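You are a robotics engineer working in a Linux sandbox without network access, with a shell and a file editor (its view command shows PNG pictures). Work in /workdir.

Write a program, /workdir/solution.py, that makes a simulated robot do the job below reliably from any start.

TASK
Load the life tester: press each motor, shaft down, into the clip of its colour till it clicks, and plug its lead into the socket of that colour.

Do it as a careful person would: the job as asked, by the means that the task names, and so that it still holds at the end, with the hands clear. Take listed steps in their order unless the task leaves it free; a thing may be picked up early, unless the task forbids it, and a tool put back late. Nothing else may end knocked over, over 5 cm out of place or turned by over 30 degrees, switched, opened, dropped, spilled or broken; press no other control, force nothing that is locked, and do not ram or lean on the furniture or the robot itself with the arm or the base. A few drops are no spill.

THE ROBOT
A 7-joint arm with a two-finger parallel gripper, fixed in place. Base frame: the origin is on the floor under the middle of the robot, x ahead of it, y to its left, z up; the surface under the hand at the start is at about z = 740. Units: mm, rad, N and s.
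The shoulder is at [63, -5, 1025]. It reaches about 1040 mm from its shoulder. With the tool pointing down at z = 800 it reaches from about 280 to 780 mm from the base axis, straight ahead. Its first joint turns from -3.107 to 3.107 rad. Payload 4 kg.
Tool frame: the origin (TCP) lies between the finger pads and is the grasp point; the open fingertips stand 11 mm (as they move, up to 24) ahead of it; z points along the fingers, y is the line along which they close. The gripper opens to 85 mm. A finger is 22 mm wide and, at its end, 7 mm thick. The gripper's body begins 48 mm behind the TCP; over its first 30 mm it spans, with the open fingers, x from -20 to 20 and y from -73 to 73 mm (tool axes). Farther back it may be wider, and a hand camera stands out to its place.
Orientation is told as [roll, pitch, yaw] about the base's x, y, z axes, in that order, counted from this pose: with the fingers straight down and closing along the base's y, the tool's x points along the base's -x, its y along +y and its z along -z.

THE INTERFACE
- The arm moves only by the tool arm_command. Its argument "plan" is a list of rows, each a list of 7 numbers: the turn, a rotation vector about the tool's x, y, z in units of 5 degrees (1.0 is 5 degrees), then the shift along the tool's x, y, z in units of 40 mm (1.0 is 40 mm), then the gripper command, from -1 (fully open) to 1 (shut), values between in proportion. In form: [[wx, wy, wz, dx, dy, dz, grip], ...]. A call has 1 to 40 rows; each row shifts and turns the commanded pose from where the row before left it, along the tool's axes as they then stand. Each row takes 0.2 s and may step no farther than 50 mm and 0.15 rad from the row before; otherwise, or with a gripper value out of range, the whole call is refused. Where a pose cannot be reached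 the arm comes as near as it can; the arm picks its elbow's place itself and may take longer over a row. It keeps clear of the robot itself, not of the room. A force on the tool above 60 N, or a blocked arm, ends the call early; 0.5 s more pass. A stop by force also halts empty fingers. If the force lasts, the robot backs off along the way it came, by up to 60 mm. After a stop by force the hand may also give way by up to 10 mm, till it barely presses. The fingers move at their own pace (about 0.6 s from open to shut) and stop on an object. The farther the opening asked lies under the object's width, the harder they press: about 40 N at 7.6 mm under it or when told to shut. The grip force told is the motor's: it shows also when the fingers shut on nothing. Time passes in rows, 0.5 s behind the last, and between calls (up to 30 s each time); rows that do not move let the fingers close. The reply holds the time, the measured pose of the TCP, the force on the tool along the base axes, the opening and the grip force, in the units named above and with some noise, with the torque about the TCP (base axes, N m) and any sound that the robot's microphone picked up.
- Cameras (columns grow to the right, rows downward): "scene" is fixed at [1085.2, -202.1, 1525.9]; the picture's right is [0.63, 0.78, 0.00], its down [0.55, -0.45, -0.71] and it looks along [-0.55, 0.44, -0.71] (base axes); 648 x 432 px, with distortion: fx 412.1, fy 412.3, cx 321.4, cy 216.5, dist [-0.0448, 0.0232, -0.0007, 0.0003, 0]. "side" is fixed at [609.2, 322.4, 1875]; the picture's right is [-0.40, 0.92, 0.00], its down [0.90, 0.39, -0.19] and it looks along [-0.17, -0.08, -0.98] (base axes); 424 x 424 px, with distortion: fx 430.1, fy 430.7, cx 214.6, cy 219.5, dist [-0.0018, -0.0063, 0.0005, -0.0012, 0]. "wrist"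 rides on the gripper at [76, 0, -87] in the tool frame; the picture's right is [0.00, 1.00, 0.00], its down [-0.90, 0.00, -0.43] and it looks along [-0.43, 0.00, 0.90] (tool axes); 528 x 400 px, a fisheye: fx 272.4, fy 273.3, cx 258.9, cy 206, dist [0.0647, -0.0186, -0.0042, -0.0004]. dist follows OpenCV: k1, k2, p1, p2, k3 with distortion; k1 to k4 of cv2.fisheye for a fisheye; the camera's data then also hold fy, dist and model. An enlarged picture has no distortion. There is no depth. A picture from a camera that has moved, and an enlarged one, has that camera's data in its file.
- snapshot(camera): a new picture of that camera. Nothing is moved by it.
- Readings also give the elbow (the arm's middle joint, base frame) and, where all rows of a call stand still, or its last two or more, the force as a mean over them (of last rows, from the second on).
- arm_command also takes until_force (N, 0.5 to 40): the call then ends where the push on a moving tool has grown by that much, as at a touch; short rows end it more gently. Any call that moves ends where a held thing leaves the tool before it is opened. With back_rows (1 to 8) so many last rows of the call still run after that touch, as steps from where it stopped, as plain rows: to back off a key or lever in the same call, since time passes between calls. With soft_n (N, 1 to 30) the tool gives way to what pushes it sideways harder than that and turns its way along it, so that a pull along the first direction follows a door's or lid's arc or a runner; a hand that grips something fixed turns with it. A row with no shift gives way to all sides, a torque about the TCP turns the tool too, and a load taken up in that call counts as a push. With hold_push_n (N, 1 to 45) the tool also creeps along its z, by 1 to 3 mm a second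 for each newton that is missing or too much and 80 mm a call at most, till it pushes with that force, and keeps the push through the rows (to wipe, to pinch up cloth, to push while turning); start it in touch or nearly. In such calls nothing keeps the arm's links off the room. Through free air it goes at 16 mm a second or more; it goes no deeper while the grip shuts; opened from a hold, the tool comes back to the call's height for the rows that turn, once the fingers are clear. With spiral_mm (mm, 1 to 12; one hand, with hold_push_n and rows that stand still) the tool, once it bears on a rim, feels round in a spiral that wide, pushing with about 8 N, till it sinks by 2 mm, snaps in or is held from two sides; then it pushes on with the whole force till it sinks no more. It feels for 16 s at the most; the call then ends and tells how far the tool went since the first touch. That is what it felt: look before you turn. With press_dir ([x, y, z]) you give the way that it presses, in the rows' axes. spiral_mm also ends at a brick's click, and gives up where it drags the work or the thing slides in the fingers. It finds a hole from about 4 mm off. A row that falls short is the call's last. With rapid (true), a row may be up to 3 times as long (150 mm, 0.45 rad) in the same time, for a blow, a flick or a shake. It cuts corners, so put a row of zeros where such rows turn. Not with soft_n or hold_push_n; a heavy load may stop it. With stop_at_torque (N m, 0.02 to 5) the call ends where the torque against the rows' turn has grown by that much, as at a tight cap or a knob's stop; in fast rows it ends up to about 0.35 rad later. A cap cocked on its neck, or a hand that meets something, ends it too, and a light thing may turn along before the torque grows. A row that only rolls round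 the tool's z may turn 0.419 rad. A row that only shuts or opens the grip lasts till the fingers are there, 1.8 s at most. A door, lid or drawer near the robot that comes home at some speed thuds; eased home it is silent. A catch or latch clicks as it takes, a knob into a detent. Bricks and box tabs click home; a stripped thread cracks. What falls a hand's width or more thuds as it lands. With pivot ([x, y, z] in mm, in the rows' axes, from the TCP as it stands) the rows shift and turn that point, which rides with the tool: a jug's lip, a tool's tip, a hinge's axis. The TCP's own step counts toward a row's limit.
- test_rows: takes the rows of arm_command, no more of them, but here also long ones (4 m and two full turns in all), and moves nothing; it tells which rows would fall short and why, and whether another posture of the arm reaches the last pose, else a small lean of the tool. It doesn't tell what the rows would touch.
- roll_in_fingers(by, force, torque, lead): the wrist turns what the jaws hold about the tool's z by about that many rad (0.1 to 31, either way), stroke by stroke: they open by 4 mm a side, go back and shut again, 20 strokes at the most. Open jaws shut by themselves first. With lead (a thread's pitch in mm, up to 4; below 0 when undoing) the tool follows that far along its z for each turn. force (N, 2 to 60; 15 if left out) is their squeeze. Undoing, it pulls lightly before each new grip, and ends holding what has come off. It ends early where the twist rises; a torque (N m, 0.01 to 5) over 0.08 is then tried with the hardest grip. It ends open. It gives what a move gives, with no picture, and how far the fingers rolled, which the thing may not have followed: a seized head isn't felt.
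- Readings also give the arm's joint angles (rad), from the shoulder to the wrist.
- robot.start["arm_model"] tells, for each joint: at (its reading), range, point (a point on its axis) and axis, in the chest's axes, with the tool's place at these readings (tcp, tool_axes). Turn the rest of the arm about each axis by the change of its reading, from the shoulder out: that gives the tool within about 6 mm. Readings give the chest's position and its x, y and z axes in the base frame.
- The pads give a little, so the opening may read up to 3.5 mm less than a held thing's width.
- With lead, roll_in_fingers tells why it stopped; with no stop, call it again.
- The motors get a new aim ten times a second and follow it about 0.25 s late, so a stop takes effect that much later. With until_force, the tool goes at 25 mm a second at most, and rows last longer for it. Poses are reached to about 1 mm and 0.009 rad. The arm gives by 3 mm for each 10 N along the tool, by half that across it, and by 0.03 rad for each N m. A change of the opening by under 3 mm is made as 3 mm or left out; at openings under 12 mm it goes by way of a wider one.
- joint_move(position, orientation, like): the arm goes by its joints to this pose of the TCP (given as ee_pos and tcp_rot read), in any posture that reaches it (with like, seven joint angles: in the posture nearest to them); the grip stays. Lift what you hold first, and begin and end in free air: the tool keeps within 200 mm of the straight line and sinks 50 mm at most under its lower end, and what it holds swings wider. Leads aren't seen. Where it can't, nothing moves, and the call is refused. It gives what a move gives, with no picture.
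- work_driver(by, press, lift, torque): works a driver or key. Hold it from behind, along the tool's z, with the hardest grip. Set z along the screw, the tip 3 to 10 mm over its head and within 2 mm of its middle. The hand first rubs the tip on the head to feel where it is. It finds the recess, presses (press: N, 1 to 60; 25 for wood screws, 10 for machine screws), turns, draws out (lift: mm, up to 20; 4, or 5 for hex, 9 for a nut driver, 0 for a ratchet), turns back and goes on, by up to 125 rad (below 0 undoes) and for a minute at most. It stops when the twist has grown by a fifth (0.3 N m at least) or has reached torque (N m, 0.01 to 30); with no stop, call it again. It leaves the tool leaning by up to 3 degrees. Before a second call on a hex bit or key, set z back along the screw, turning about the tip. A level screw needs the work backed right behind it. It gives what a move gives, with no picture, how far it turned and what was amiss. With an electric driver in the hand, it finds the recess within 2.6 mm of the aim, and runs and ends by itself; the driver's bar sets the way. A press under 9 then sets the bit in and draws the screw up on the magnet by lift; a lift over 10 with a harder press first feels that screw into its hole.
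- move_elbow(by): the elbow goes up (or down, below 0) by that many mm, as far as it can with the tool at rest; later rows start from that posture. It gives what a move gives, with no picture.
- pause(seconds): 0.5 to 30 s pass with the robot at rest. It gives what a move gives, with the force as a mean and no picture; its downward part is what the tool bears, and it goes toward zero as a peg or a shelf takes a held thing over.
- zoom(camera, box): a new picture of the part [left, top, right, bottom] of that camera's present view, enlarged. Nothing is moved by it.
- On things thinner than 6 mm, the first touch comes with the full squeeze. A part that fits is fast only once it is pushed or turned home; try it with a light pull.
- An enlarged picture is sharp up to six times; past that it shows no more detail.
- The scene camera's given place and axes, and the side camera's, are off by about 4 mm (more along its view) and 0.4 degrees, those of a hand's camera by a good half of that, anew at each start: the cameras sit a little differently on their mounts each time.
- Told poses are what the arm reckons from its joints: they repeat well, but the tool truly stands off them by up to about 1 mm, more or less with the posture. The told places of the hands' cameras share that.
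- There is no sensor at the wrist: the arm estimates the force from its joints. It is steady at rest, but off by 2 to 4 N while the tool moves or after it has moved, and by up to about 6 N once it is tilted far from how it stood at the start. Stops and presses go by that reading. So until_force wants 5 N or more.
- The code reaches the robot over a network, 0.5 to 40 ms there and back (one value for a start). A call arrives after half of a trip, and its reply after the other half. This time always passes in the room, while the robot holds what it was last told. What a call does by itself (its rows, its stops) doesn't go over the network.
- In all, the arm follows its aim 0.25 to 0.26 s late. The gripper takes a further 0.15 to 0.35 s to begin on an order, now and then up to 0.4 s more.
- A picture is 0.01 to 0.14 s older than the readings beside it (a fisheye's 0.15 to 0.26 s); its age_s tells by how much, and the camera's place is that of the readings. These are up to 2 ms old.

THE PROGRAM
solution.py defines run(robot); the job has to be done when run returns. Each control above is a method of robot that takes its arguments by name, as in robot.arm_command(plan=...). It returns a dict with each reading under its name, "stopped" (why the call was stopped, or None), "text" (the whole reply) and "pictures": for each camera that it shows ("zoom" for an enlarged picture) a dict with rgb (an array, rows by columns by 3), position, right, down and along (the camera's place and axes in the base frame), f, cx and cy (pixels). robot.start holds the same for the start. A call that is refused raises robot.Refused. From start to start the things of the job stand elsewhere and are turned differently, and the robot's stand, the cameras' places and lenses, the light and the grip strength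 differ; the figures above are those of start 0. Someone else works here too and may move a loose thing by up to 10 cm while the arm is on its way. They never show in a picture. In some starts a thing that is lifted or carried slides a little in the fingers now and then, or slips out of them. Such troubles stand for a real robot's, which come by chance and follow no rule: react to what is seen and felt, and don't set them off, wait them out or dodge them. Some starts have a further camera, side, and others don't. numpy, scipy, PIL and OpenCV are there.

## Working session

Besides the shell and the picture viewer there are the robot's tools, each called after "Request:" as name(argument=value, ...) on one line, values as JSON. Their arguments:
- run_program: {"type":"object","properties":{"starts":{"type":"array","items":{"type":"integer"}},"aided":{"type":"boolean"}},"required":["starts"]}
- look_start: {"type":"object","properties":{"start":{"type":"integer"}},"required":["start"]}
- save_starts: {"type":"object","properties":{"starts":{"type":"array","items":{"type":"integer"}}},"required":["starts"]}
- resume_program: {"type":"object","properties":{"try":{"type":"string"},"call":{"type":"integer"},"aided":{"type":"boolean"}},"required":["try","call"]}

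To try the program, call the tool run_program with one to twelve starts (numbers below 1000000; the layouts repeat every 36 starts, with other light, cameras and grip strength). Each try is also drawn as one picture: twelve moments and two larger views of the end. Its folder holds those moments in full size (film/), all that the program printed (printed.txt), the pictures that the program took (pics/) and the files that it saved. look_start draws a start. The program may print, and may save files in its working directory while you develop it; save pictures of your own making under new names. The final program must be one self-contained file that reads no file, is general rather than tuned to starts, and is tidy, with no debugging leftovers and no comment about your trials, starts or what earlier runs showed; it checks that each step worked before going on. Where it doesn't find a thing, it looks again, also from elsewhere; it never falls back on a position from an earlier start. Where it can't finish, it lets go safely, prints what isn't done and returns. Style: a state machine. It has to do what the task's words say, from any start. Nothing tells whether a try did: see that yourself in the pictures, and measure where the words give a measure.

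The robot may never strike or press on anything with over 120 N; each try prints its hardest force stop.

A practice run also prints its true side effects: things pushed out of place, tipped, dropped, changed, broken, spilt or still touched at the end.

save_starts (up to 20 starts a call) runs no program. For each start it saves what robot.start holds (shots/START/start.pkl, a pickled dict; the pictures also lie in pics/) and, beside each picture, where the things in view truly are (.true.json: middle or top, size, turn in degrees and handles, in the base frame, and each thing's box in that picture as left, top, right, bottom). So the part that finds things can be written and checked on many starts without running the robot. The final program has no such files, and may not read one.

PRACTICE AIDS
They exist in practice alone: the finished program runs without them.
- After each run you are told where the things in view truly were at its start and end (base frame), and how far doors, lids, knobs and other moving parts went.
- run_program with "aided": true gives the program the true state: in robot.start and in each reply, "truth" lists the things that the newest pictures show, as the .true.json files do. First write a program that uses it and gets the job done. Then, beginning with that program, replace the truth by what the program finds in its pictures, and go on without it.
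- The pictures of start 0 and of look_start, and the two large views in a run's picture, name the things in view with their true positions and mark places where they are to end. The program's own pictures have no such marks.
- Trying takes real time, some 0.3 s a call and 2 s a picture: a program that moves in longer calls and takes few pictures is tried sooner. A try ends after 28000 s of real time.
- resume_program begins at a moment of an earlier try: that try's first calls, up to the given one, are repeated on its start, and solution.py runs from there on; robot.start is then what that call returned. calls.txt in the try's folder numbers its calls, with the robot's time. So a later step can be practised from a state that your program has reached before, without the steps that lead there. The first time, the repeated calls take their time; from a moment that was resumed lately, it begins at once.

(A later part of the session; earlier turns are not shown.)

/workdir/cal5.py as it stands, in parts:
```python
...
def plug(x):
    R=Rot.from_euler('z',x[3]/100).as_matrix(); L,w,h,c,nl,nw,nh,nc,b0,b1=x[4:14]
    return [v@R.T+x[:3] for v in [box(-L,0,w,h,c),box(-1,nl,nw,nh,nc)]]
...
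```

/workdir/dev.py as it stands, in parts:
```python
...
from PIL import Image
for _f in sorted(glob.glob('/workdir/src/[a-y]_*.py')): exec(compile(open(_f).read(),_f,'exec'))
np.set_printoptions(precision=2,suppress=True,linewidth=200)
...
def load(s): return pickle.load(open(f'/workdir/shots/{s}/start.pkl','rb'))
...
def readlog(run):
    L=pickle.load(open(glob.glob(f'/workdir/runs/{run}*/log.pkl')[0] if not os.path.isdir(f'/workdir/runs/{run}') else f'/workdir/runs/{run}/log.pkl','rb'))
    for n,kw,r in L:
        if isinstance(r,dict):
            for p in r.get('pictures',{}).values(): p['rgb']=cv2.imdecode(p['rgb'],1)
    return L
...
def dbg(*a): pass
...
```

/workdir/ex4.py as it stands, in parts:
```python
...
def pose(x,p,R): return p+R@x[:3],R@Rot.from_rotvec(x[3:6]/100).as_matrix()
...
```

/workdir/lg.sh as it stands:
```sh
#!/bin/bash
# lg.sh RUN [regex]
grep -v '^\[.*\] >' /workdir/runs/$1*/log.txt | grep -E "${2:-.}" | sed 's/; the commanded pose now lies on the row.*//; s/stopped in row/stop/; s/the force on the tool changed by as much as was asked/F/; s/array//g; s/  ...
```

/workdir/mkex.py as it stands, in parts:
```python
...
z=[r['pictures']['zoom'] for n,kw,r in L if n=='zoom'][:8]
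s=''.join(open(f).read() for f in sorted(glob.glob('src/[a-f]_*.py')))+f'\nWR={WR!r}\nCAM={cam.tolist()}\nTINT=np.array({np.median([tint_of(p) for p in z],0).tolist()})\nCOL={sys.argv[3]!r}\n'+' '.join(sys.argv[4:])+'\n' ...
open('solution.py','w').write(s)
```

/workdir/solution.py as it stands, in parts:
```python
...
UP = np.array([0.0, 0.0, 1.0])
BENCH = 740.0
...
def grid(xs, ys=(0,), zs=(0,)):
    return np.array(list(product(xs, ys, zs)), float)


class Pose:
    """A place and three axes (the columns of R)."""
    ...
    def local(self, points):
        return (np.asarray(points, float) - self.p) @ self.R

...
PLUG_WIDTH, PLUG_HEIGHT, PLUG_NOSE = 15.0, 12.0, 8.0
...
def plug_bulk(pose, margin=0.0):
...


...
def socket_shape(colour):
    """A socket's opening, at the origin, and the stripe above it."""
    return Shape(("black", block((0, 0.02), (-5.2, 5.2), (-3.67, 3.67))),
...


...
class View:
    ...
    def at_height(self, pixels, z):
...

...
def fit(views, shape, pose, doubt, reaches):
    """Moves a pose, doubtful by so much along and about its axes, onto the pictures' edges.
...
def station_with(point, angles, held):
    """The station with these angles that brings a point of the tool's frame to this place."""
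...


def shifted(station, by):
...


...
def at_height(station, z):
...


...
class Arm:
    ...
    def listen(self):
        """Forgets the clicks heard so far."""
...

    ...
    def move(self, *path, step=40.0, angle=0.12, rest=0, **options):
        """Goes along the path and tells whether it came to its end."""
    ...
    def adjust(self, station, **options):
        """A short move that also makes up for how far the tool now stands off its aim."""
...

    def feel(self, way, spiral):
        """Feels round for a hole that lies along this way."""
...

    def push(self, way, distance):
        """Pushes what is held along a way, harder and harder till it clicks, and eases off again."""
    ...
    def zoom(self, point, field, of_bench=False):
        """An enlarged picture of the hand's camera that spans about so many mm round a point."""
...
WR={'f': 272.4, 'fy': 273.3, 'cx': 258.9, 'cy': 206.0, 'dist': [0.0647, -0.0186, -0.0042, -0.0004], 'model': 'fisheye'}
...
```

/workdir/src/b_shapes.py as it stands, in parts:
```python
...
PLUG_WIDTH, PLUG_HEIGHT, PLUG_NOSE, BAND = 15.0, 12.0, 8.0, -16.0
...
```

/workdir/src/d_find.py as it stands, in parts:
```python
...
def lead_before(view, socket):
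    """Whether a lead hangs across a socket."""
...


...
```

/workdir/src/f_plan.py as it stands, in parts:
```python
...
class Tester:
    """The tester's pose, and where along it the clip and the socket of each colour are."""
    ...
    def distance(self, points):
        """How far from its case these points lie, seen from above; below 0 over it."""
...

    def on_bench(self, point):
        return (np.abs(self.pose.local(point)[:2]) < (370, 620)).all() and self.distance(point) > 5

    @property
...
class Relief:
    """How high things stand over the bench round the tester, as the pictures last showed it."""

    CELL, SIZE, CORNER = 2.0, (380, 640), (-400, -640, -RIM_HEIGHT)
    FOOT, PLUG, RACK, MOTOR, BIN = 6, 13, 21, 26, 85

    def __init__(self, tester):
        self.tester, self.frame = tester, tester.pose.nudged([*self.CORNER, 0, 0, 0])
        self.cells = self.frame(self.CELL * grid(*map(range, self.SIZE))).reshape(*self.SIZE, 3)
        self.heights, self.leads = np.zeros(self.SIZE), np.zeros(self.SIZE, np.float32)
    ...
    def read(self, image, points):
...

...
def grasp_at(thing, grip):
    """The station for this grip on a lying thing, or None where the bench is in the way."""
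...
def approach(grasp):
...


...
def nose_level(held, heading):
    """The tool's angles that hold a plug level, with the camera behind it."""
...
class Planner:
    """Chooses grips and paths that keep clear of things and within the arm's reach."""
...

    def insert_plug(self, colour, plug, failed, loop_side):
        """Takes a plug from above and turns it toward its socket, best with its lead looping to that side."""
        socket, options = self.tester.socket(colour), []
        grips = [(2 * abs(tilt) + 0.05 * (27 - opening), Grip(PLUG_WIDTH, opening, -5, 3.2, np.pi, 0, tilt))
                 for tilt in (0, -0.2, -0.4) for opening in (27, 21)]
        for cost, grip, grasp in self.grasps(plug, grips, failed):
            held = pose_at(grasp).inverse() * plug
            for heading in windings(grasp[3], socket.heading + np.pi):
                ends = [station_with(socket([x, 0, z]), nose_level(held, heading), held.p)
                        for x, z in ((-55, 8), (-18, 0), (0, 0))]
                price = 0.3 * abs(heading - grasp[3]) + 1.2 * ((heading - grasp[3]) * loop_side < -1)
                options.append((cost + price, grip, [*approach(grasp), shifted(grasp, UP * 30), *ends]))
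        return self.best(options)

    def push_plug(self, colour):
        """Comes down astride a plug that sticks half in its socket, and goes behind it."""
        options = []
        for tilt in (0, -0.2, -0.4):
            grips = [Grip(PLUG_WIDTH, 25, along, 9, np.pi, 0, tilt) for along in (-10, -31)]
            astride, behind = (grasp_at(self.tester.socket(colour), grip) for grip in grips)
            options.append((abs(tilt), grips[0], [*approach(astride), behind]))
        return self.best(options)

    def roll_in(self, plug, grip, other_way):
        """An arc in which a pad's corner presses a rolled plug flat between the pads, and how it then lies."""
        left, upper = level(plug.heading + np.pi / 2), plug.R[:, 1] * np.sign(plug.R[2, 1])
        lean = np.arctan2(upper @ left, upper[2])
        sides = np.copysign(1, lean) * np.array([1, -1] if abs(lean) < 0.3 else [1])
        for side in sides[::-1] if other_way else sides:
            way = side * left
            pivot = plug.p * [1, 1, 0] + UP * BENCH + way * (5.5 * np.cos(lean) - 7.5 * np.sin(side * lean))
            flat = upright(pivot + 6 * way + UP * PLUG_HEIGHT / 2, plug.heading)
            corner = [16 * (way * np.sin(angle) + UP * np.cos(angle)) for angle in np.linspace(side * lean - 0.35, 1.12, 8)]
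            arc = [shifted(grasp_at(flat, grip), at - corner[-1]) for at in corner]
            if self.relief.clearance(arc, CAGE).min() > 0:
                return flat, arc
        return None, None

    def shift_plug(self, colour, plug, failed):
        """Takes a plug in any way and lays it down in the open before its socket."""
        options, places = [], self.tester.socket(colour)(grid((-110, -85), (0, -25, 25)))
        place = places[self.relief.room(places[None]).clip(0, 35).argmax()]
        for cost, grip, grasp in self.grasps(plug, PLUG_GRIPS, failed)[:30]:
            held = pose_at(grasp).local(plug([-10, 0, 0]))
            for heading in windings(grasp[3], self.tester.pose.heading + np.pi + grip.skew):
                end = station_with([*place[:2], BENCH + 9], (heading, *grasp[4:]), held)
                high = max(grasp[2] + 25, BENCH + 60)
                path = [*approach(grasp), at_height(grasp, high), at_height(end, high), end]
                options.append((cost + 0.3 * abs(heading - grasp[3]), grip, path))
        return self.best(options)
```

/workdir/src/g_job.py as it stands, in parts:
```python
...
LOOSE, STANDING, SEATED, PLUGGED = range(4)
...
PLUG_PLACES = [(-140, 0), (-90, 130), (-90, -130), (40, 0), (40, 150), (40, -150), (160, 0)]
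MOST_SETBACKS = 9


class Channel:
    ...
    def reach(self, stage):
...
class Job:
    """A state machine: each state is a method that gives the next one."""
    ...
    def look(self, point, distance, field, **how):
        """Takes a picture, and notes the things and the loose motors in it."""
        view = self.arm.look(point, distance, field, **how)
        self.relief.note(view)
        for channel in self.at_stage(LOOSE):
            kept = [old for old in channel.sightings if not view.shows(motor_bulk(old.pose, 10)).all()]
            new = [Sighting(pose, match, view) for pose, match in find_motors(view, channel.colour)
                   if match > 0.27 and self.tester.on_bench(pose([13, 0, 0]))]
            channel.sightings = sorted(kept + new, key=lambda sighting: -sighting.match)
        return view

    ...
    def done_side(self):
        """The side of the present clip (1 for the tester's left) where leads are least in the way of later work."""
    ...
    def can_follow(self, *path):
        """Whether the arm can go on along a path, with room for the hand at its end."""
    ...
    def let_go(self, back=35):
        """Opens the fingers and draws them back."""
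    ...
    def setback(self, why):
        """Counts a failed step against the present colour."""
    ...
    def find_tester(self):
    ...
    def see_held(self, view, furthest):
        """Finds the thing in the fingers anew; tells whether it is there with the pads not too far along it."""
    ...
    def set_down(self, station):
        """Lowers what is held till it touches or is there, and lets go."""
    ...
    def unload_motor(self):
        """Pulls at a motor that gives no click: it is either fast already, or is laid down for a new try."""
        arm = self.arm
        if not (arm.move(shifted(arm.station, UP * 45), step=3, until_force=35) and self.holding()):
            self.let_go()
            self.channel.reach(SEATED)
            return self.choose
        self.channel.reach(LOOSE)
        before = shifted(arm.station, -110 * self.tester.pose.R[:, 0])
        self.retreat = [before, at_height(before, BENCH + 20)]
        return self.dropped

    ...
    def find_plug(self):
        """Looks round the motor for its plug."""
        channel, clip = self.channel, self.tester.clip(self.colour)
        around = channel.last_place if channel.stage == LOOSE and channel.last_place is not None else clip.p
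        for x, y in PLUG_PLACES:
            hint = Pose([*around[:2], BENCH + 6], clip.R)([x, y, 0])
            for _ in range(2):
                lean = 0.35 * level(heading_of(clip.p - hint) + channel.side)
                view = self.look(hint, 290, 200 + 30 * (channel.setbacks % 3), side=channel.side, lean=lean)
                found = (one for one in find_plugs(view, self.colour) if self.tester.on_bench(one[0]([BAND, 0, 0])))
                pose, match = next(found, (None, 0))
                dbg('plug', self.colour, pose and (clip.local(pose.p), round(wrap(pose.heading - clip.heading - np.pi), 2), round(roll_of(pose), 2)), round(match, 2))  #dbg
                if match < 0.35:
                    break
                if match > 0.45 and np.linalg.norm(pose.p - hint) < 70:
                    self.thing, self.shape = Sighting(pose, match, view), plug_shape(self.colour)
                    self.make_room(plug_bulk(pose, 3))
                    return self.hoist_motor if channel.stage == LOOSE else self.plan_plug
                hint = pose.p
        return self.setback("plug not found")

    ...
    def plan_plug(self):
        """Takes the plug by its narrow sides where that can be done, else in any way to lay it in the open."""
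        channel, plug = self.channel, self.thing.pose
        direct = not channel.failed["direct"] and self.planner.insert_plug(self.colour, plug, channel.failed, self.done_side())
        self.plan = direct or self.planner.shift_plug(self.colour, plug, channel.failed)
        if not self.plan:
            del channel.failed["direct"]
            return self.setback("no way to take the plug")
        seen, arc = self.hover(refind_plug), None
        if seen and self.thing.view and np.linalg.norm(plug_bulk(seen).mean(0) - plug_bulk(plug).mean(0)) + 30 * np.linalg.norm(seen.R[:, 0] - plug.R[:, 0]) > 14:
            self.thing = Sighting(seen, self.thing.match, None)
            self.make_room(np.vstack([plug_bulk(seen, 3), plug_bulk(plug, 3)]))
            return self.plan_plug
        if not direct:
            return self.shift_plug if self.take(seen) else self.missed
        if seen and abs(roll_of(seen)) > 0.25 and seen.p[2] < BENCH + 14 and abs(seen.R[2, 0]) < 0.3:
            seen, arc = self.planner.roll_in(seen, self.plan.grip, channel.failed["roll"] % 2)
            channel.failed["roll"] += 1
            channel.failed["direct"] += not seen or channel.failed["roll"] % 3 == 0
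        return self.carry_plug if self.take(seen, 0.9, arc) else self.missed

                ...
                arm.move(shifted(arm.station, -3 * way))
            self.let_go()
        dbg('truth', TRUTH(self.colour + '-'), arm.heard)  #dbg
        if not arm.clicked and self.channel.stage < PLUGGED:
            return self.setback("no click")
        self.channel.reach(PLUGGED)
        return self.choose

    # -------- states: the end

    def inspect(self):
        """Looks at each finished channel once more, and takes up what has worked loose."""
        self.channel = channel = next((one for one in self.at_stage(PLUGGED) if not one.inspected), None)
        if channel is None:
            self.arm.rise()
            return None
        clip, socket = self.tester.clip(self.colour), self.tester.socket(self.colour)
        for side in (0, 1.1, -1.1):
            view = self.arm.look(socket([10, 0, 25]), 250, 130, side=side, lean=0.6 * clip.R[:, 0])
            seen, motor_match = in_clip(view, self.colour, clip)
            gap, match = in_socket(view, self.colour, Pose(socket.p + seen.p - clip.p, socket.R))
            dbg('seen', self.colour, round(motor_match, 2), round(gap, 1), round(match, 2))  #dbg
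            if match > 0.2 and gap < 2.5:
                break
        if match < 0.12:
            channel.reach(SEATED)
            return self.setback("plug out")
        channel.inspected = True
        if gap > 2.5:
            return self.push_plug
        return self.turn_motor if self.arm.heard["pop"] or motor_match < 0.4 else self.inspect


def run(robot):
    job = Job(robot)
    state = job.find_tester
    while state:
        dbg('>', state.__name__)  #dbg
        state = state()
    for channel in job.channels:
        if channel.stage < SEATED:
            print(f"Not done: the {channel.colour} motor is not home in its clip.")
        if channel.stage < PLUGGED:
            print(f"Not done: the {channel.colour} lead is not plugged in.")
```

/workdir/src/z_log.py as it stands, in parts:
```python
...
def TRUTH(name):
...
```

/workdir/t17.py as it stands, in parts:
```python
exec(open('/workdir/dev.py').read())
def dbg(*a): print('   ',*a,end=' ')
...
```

```bash
cd /workdir && python - <<'EOF'
p='/workdir/src/f_plan.py'; s=open(p).read()
s=s.replace('''    def on_bench(self, point):
        return (np.abs(self.pose.local(point)[:2]) < (370, 620)).all() and self.distance(point) > 5
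''','''    def on_bench(self, point, margin):
        return (np.abs(self.pose.local(point)[:2]) < (370, 620)).all() and self.distance(point) > margin
''')
s=s.replace("[*approach(grasp), shifted(grasp, UP * 30), *ends]","[*approach(grasp), self.drawn_clear(grasp, 30), *ends]")
s=s.replace('''                high = max(grasp[2] + 25, BENCH + 60)
                path = [*approach(grasp), at_height(grasp, high), at_height(end, high), end]
''','''                clear = self.drawn_clear(grasp, max(25, BENCH + 60 - grasp[2]))
                path = [*approach(grasp), clear, at_height(end, clear[2]), end]
''')
s=s.replace('''    def insert_plug(self, colour''','''    def drawn_clear(self, grasp, lift):
        """A station so far over the grasp on a plug, and well off the tester's face."""
        return shifted(grasp, UP * lift - self.tester.pose.R[:, 0] * max(50 - self.tester.distance(grasp[:3]), 0))

    def insert_plug(self, colour''')
a=s.index('    def push_plug'); b=s.index('    def roll_in')
s=s[:a]+s[b:]
open(p,'w').write(s)

p='/workdir/src/g_job.py'; s=open(p).read()
s=s.replace("self.tester.on_bench(pose([13, 0, 0]))","self.tester.on_bench(pose([13, 0, 0]), 5)")
s=s.replace("self.tester.on_bench(one[0]([BAND, 0, 0])))","self.tester.on_bench(one[0]([BAND, 0, 0]), -8))")
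s=s.replace('''            channel.failed["roll"] += 1
            channel.failed["direct"] += not seen or channel.failed["roll"] % 3 == 0
''','''            channel.failed.update(["roll"] + ["direct"] * (not seen))
            dbg('roll in', bool(seen))  #dbg
''')
s=s.replace('''        if seen and self.thing.view and np.linalg.norm(plug_bulk(seen).mean(0) - plug_bulk(plug).mean(0)) + 30 * np.linalg.norm(seen.R[:, 0] - plug.R[:, 0]) > 14:
''','''        ends = grid((-25, PLUG_NOSE))
        if seen and self.thing.view and np.linalg.norm(seen(ends) - plug(ends), axis=1).max() > 12:
''')
a=s.index('    def shift_plug'); b=s.index('    # -------- states: the end')
s=s[:a]+'''    def lift_plug(self, *back):
        """Draws the plug off what it may lean on, and lifts it; `back` is the way that will lead back here."""
        grasp, clear = self.plan.path[1:3]
        self.retreat = [*back, clear, at_height(clear, BENCH + 25)]
        return self.arm.move(shifted(self.arm.station, (clear - grasp)[:3] * [0.2, 0.2, 0]), clear, until_force=8)

    def shift_plug(self):
        if not (self.lift_plug() and self.arm.move(self.plan.path[3], step=15, rest=1)):
            return self.dropped
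        self.set_down(self.plan.path[4])
        return self.moved_aside

    def carry_plug(self):
        arm, path = self.arm, self.plan.path
        if self.lift_plug(path[3]) and arm.move(path[3], step=15, rest=1) and arm.move(path[4], until_force=8, rest=2):
            return self.insert_plug
        return self.dropped

    def insert_plug(self):
        arm, failed, socket = self.arm, self.channel.failed, self.tester.socket(self.colour)
        way = socket.R[:, 0]
        for spiral in (0, 4, 7):
            view = arm.zoom(socket([-12, 0, 3]), 85)
            if not self.see_held(view, -1.5):
                break
            seen, share = fit([view], socket_shape(self.colour), socket, (1, 1.5, 0.2, 0, 0, 0.003), (3, 2, 1, 0.7))
            dbg('insert', 'socket', socket.local(seen.p), round(share, 2), 'lead', lead_before(view, seen))  #dbg

            def at(x, y=0, z=0):
                return station_with(seen([x, y, z]), nose_level(self.held, socket.heading + np.pi), self.held.p)

            def depth():
                dbg('  entered', seen.local(arm.tool(self.held([8, 0, 0]))), arm.force)  #dbg
                return seen.local(arm.tool(self.held([PLUG_NOSE, 0, 0])))[0]

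            if not self.can_follow(at(-18), at(-12)):
                break
            arm.listen()
            arm.adjust(at(-18))
            if failed["click"] or lead_before(view, seen):
                y, z = DETOURS[failed["detour"] % len(DETOURS)] * [self.done_side() or 1, 1]
                failed["detour"] += 1
                arm.adjust(at(-40), at(-40, y, z), at(-11, y, z), at(-11, -0.3 * y, -0.3 * z), at(-11), step=8, until_force=8)
                arm.zoom(socket([-12, 0, 3]), 85)  #dbg
            arm.adjust(at(-12))
            arm.move(shifted(arm.station, 14 * way), step=1.5, until_force=8)
            if (depth() < 1.5 or spiral) and not arm.clicked:
                arm.feel(way, spiral or 3)
            if depth() > 1:
                arm.push(way, 6)
                if arm.clicked:
                    return self.plugged
                failed["click"] += 1
                if failed["click"] % 3 == 0:
                    return self.push_plug
            arm.move(at(-18), step=10, rest=2)
        return self.dropped

    def push_plug(self):
        """Pushes a plug that slides in the pads home from behind, its lead between the fingertips."""
        arm, socket = self.arm, self.tester.socket(self.colour)
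        way, grip = socket.R[:, 0], self.plan.grip._replace(along=-30, bite=8)
        arm.grip(22)
        if arm.move(grasp_at(socket, grip), step=4, until_force=8):
            arm.zoom(socket([-12, 0, 3]), 85)  #dbg
            arm.grip(6)
            if not arm.move(shifted(arm.station, 16 * way), step=1.5, until_force=8):
                arm.push(way, 6)
            arm.move(shifted(arm.station, -3 * way))
        if arm.clicked:
            return self.plugged
        self.let_go()
        return self.setback("no click")

    def plugged(self):
        self.let_go()
        dbg('truth', TRUTH(self.colour + '-'), self.arm.heard)  #dbg
        self.channel.reach(PLUGGED)
        return self.choose

'''+s[b:]
s=s.replace('''MOST_SETBACKS = 9
''','''# From where a plug is brought along the tester's face to brush a lead off its socket: toward the done side, and up.
DETOURS = np.array([(-36, 0), (0, 28), (36, 0)])
MOST_SETBACKS = 9
''')
s=s.replace('''        if match < 0.12:
            channel.reach(SEATED)
            return self.setback("plug out")
        channel.inspected = True
        if gap > 2.5:
            return self.push_plug
''','''        else:
            channel.reach(SEATED)
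            return self.setback("plug out")
        channel.inspected = True
''')
open(p,'w').write(s)
EOF
cat > mkres.py <<'EOF'
# mkres.py RUN COLOUR STAGES 'python run in run() with job defined; must set state'   (STAGES e.g. 333000 in the order r,y,g,b,o,k)
exec(open('/workdir/dev.py').read())
run=sys.argv[1]; cachef=f'tmp/tester_{run}.pkl'; L=readlog(run); st=L[0][2]
if not os.path.exists(cachef):
    class R:
        class Refused(Exception): pass
        start=st; k=0
        def __getattr__(s,name):
            def call(**kw):
                R.k+=1; n,_,r=L[R.k]; assert n==name,(R.k,n,name)
                if isinstance(r,str): raise R.Refused(r)
                return r
            return call
    j=Job(R()); j.find_tester(); t=j.tester
    pickle.dump((t.pose.p.tolist(),t.pose.R.tolist(),{k:float(v) for k,v in t.clips.items()},{k:float(v) for k,v in t.sockets.items()},j.arm.camera.tolist(),np.median(j.arm.tints,0).tolist(),[c.colour for c in j.channels]),open(cachef,'wb'))
S=pickle.load(open(cachef,'rb')); w=st['pictures']['wrist']; WR={k:np.asarray(w[k]).tolist() for k in ('f','fy','cx','cy','dist','model')}
s=''.join(open(f).read() for f in sorted(glob.glob('src/[a-y]_*.py')))+f'''
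def run(robot):
    S={S!r}
    robot.start['pictures']={{'wrist':dict(rgb=np.zeros((400,528,3),np.uint8),position=[0,0,0],right=[1,0,0],down=[0,1,0],along=[0,0,1],**{WR!r})}}
    job=Job(robot); arm=job.arm; arm.camera=np.array(S[4]); arm.tints=[np.array(S[5])]; arm.opening=arm.width if arm.width>26 else 0
    job.tester=Tester(Pose(*S[:2]),S[2],S[3]); job.relief=Relief(job.tester); job.planner=Planner(arm.joints,job.tester,job.relief)
    job.channels.sort(key=lambda c:S[6].index(c.colour))
    for c in job.channels:
        c.stage=int({sys.argv[3]!r}[('red','yellow','green','blue','orange','black').index(c.colour)])
        if c.colour=={sys.argv[2]!r}: job.channel=c
    stop=lambda: job.channel.stage==PLUGGED or job.channel.setbacks>3
    state=job.choose
    {sys.argv[4] if len(sys.argv)>4 else ''}
    while state and not stop():
        dbg('>',state.__name__); state=state()
'''+open('src/z_log.py').read()
open('solution.py','w').write(s)
EOF
python mkres.py 024_start10 black 000002 && python -m py_compile solution.py
```

```text
(no output)
```

Request:
resume_program(try="024_start10", call=93, aided=true)

```text
start 10: the program ran to its end; ended at 241 s after 23 calls; force stops 0; side effects: none; picture: runs/026_start10/film.png
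truly, at the start (base frame, mm): motor lead middle [438.0, 462.0, 745.0]; red test motor middle [492.0, 417.0, 752.0], turned -172.0 degrees; red-banded plug middle [406.0, 568.0, 746.0], turned -45.0 degrees; motor lead middle [757.0, 111.0, 743.0]; yellow test motor middle [706.0, 79.0, 752.0], turned 162.0 degrees; yellow-banded plug middle [833.0, 208.0, 746.0], turned -38.0 degrees; motor lead middle [393.0, 476.0, 743.0]; green test motor middle [343.0, 441.0, 752.0], turned 142.0 degrees; green-banded plug middle [474.0, 568.0, 746.0], turned -22.0 degrees; motor lead middle [833.0, 42.0, 745.0]; blue test motor middle [805.0, -1.0, 752.0], turned 29.0 degrees; blue-banded plug middle [917.0, 126.0, 746.0], turned -62.0 degrees; motor lead middle [344.0, 390.0, 751.0]; orange test motor middle [379.0, 266.0, 752.0], turned 15.0 degrees; orange-banded plug middle [309.0, 499.0, 746.0], turned -44.0 degrees; motor lead middle [762.0, 122.0, 747.0]
truly, at the end (base frame, mm): motor lead middle [438.0, 462.0, 745.0]; red test motor middle [492.0, 417.0, 752.0], turned -172.0 degrees; red-banded plug middle [406.0, 568.0, 746.0], turned -45.0 degrees; motor lead middle [754.0, 112.0, 743.0]; yellow test motor middle [706.0, 79.0, 752.0], turned 162.0 degrees; yellow-banded plug middle [833.0, 208.0, 746.0], turned -42.0 degrees; motor lead middle [393.0, 476.0, 743.0]; green test motor middle [343.0, 441.0, 752.0], turned 142.0 degrees; green-banded plug middle [474.0, 568.0, 746.0], turned -22.0 degrees; motor lead middle [833.0, 42.0, 745.0]; blue test motor middle [805.0, -1.0, 752.0], turned 29.0 degrees; blue-banded plug middle [917.0, 126.0, 746.0], turned -62.0 degrees; motor lead middle [344.0, 390.0, 751.0]; orange test motor middle [379.0, 266.0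, 752.0], turned 15.0 degrees; orange-banded plug middle [309.0, 499.0, 746.0], turned -44.0 degrees; motor lead middle [727.0, 211.0, 802.0]
calls 24 setbacks []
```

```bash
cd /workdir && ./lg.sh 026 . 130; python mkres.py 024_start10 green 002330
```

```text
[4] plug black (([-151. , 1.8, -62.9]), -0.22, 1.55) 0.79
[4] plan black 6 0.9 [27. -5. 3.2 3.1 0. 0. ] turn -2.9 lean 0.0
[7] hover [-0.1 0.9 -0.8] 748.5 pitch -0.0 roll 1.57 0.87
[7] roll in True
[9] down [-0.1 0.1 0.8] [-1.3 -0.2 -0.9]
[10] width 15.2
[14] in_fingers [5.8 3.4] [19.2 9.6] [2.9 0.2 0.5] 0.0
[14] reach -7.8
[14] insert socket [0.6 0.3 -0.1] 0.99 lead False
[14] can [7.5] [14.6]
[17] ! stop 8: F
[17] entered [1.7 -0.7 0.4] [-2. -2.5 -0.1]
[17] entered [1.7 -0.7 0.4] [-2. -2.5 -0.1]
[18] ! heard: snap
[18] push [706.6 203.5 788.6] [-29.5 -19.1 7.3] True
[18] push [706.6 203.5 788.6] [-29.5 -19.1 7.3] True
[21] eased [705.7 203.1 788.2] [-4.7 -3.5 1.3] True
[23] truth [] Counter({'click': 1})
```

Request:
resume_program(try="024_start10", call=550, aided=true)

```text
start 10: the program ran to its end; ended at 1961 s after 304 calls; force stops 0; side effects: none; picture: runs/027_start10/film.png
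truly, at the start (base frame, mm): motor lead middle [438.0, 462.0, 745.0]; red test motor middle [492.0, 417.0, 752.0], turned -172.0 degrees; red-banded plug middle [406.0, 568.0, 746.0], turned -45.0 degrees; motor lead middle [757.0, 111.0, 743.0]; yellow test motor middle [706.0, 79.0, 752.0], turned 162.0 degrees; yellow-banded plug middle [833.0, 208.0, 746.0], turned -38.0 degrees; motor lead middle [393.0, 476.0, 743.0]; green test motor middle [343.0, 441.0, 752.0], turned 142.0 degrees; green-banded plug middle [474.0, 568.0, 746.0], turned -22.0 degrees; motor lead middle [833.0, 42.0, 745.0]; blue test motor middle [805.0, -1.0, 752.0], turned 29.0 degrees; blue-banded plug middle [917.0, 126.0, 746.0], turned -62.0 degrees; motor lead middle [344.0, 390.0, 751.0]; orange test motor middle [379.0, 266.0, 752.0], turned 15.0 degrees; orange-banded plug middle [309.0, 499.0, 746.0], turned -44.0 degrees; motor lead middle [762.0, 122.0, 747.0]
truly, at the end (base frame, mm): motor lead middle [326.0, 511.0, 750.0]; red test motor middle [435.0, 460.0, 753.0], turned -82.0 degrees; red-banded plug middle [244.0, 574.0, 746.0], turned -18.0 degrees; motor lead middle [433.0, 243.0, 747.0]; yellow test motor middle [518.0, 206.0, 753.0], turned 27.0 degrees; yellow-banded plug middle [420.0, 329.0, 747.0], turned -117.0 degrees; motor lead middle [214.0, 558.0, 746.0]; green test motor middle [212.0, 542.0, 753.0], turned -126.0 degrees; green-banded plug middle [264.0, 625.0, 753.0], turned 88.0 degrees; motor lead middle [655.0, 287.0, 798.0]; blue test motor middle [658.0, 331.0, 810.0], turned 46.0 degrees; blue-banded plug middle [615.0, 232.0, 748.0], turned -75.0 degrees; motor lead middle [678.0, 236.0, 792.0]; orange test motor middle [702.0, 288.0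, 810.0], turned 53.0 degrees; orange-banded plug middle [669.0, 254.0, 766.0], turned -45.0 degrees; motor lead middle [459.0, 249.0, 747.0]
calls 305 setbacks ['green plug not found 36.1', 'green plug not found 36.1', 'green plug not found 36.1', 'black not found', 'black dropped 38.1', 'black moved again 38.5', 'yellow no way to take it 31.9', 'yellow no way to take it 31.9', 'yellow no way to take it 31.9', 'red missed 38.1', 'red missed 38.1', 'red missed 38.1']
```

```bash
cd /workdir; ls runs | tail -4; ./lg.sh 027 'SETBACK|motor |plan|hover|down|width|REFUSED|stop' 125 | head -90
```

```text
024_start3
025_start10
026_start10
027_start10
[4] REFUSED joint_move it found no way there; nothing moved
[5] REFUSED joint_move it found no way there; nothing moved
[7] REFUSED joint_move it found no way there; nothing moved
[8] REFUSED joint_move it found no way there; nothing moved
[9] REFUSED joint_move it found no way there; nothing moved
[11] REFUSED joint_move it found no way there; nothing moved
[29] SETBACK green plug not found 36.1
[56] SETBACK green plug not found 36.1
[80] SETBACK green plug not found 36.1
[83] motor black [431.9 466.2 752.3] None
[84] REFUSED joint_move it found no way there; nothing moved
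[89] REFUSED joint_move it found no way there; nothing moved
[90] REFUSED joint_move it found no way there; nothing moved
[91] REFUSED joint_move it found no way there; nothing moved
[92] REFUSED joint_move it found no way there; nothing moved
[93] REFUSED joint_move it found no way there; nothing moved
[94] REFUSED joint_move it found no way there; nothing moved
[118] SETBACK black not found
[121] plan black 5 0.0 [27 0 3 0 0 0] turn 0.0 lean 0.09
[124] hover [-1.5 0.7 0.9] 748.0 pitch 0.01 roll 1.57 0.91
[126] down [-0.2 0.3 -0.2] [-1.2 -0.3 0. ]
[127] width 12.1
[139] motor black [447.9 375.7 752.3] None
[145] motor black [588.2 196. 752.3] (([591.1, 204.9, 752.7]), 0.56)
[145] plan black 5 0.0 [38 25 6 0 0 0] turn 0.0 lean -0.1
[148] hover [-0.5 -1.5 0.4] 753.1 pitch -0.03 roll -0.0 0.53
[150] down [0.5 0.1 -0.4] [0.2 0.8 -0.5]
[151] width 24.9
[152] ! stop 3: the held thing left the tool (=)
[155] SETBACK black dropped 38.1
[159] motor black [580.9 197.3 752.3] (([585. , 192.5, 752.6]), 0.56)
[159] plan black 5 0.0 [38 25 6 0 0 0] turn 0.0 lean -0.14
[162] hover [-0.1 1. 1. ] 753.6 pitch -0.02 roll -0.0 0.55
[164] down [-0.6 -0.3 -0.5] [-1.1 1.1 0. ]
[165] width 24.9
[173] SETBACK black moved again 38.5
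[177] motor yellow [703.8 71.4 752.3] (([699.3, 60.9, 752.7]), 0.63)
[177] plan yellow 5 0.4 [32. 25. 6. 3.1 0. 0. ] turn 0.0 lean 0.49
[180] hover [0.9 -0.6 -0.1] 752.6 pitch 0.01 roll 0.0 0.74
[182] down [0.1 -0.2 0.3] [1.4 0.5 -0.9]
[183] width 24.4
[195] motor yellow [508. 207.5 752.3] (([508.7, 222.7, 752.3]), 0.65)
[201] SETBACK yellow no way to take it 31.9
[204] motor yellow [514.3 212.6 752.3] (([510. , 221.8, 752.5]), 0.68)
[216] SETBACK yellow no way to take it 31.9
[219] motor yellow [513.9 212.4 752.3] (([508.9, 223.5, 752.5]), 0.63)
[223] REFUSED joint_move it found no way there; nothing moved
[225] REFUSED joint_move it found no way there; nothing moved
[227] REFUSED joint_move it found no way there; nothing moved
[228] REFUSED joint_move it found no way there; nothing moved
[230] REFUSED joint_move it found no way there; nothing moved
[232] REFUSED joint_move it found no way there; nothing moved
[233] REFUSED joint_move it found no way there; nothing moved
[235] REFUSED joint_move it found no way there; nothing moved
[237] REFUSED joint_move it found no way there; nothing moved
[248] SETBACK yellow no way to take it 31.9
[251] motor red [428.9 457.2 752.3] (([416. , 456.4, 753. ]), 0.69)
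[251] plan red 5 0.0 [38. 16. 8.8 0. 0. 0.7] turn 0.0 lean 2.49
[252] REFUSED joint_move it found no way there; nothing moved
[254] REFUSED joint_move it found no way there; nothing moved
[256] REFUSED joint_move it found no way there; nothing moved
[257] SETBACK red missed 38.1
[260] motor red [427.9 458. 752.3] (([417.4, 456.1, 753. ]), 0.69)
[260] plan red 5 0.3 [38. 16. 8.8 0. 0. 0.9] turn 0.0 lean 2.49
[261] REFUSED joint_move it found no way there; nothing moved
[263] REFUSED joint_move it found no way there; nothing moved
[265] REFUSED joint_move it found no way there; nothing moved
[266] SETBACK red missed 38.1
[269] motor red [429.3 457.8 752.3] (([415.7, 457.3, 752.8]), 0.67)
[269] plan red 5 0.3 [38. 16. 8.8 0. 0. 0.6] turn 0.0 lean 2.49
[270] REFUSED joint_move it found no way there; nothing moved
[272] REFUSED joint_move it found no way there; nothing moved
[274] REFUSED joint_move it found no way there; nothing moved
[275] SETBACK red missed 38.1
[279] REFUSED joint_move it found no way there; nothing moved
[280] REFUSED joint_move it found no way there; nothing moved
[282] REFUSED joint_move it found no way there; nothing moved
[283] REFUSED joint_move it found no way there; nothing moved
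[284] REFUSED joint_move it found no way there; nothing moved
[286] REFUSED joint_move it found no way there; nothing moved
[304] SETBACK green plug not found 38.1
```

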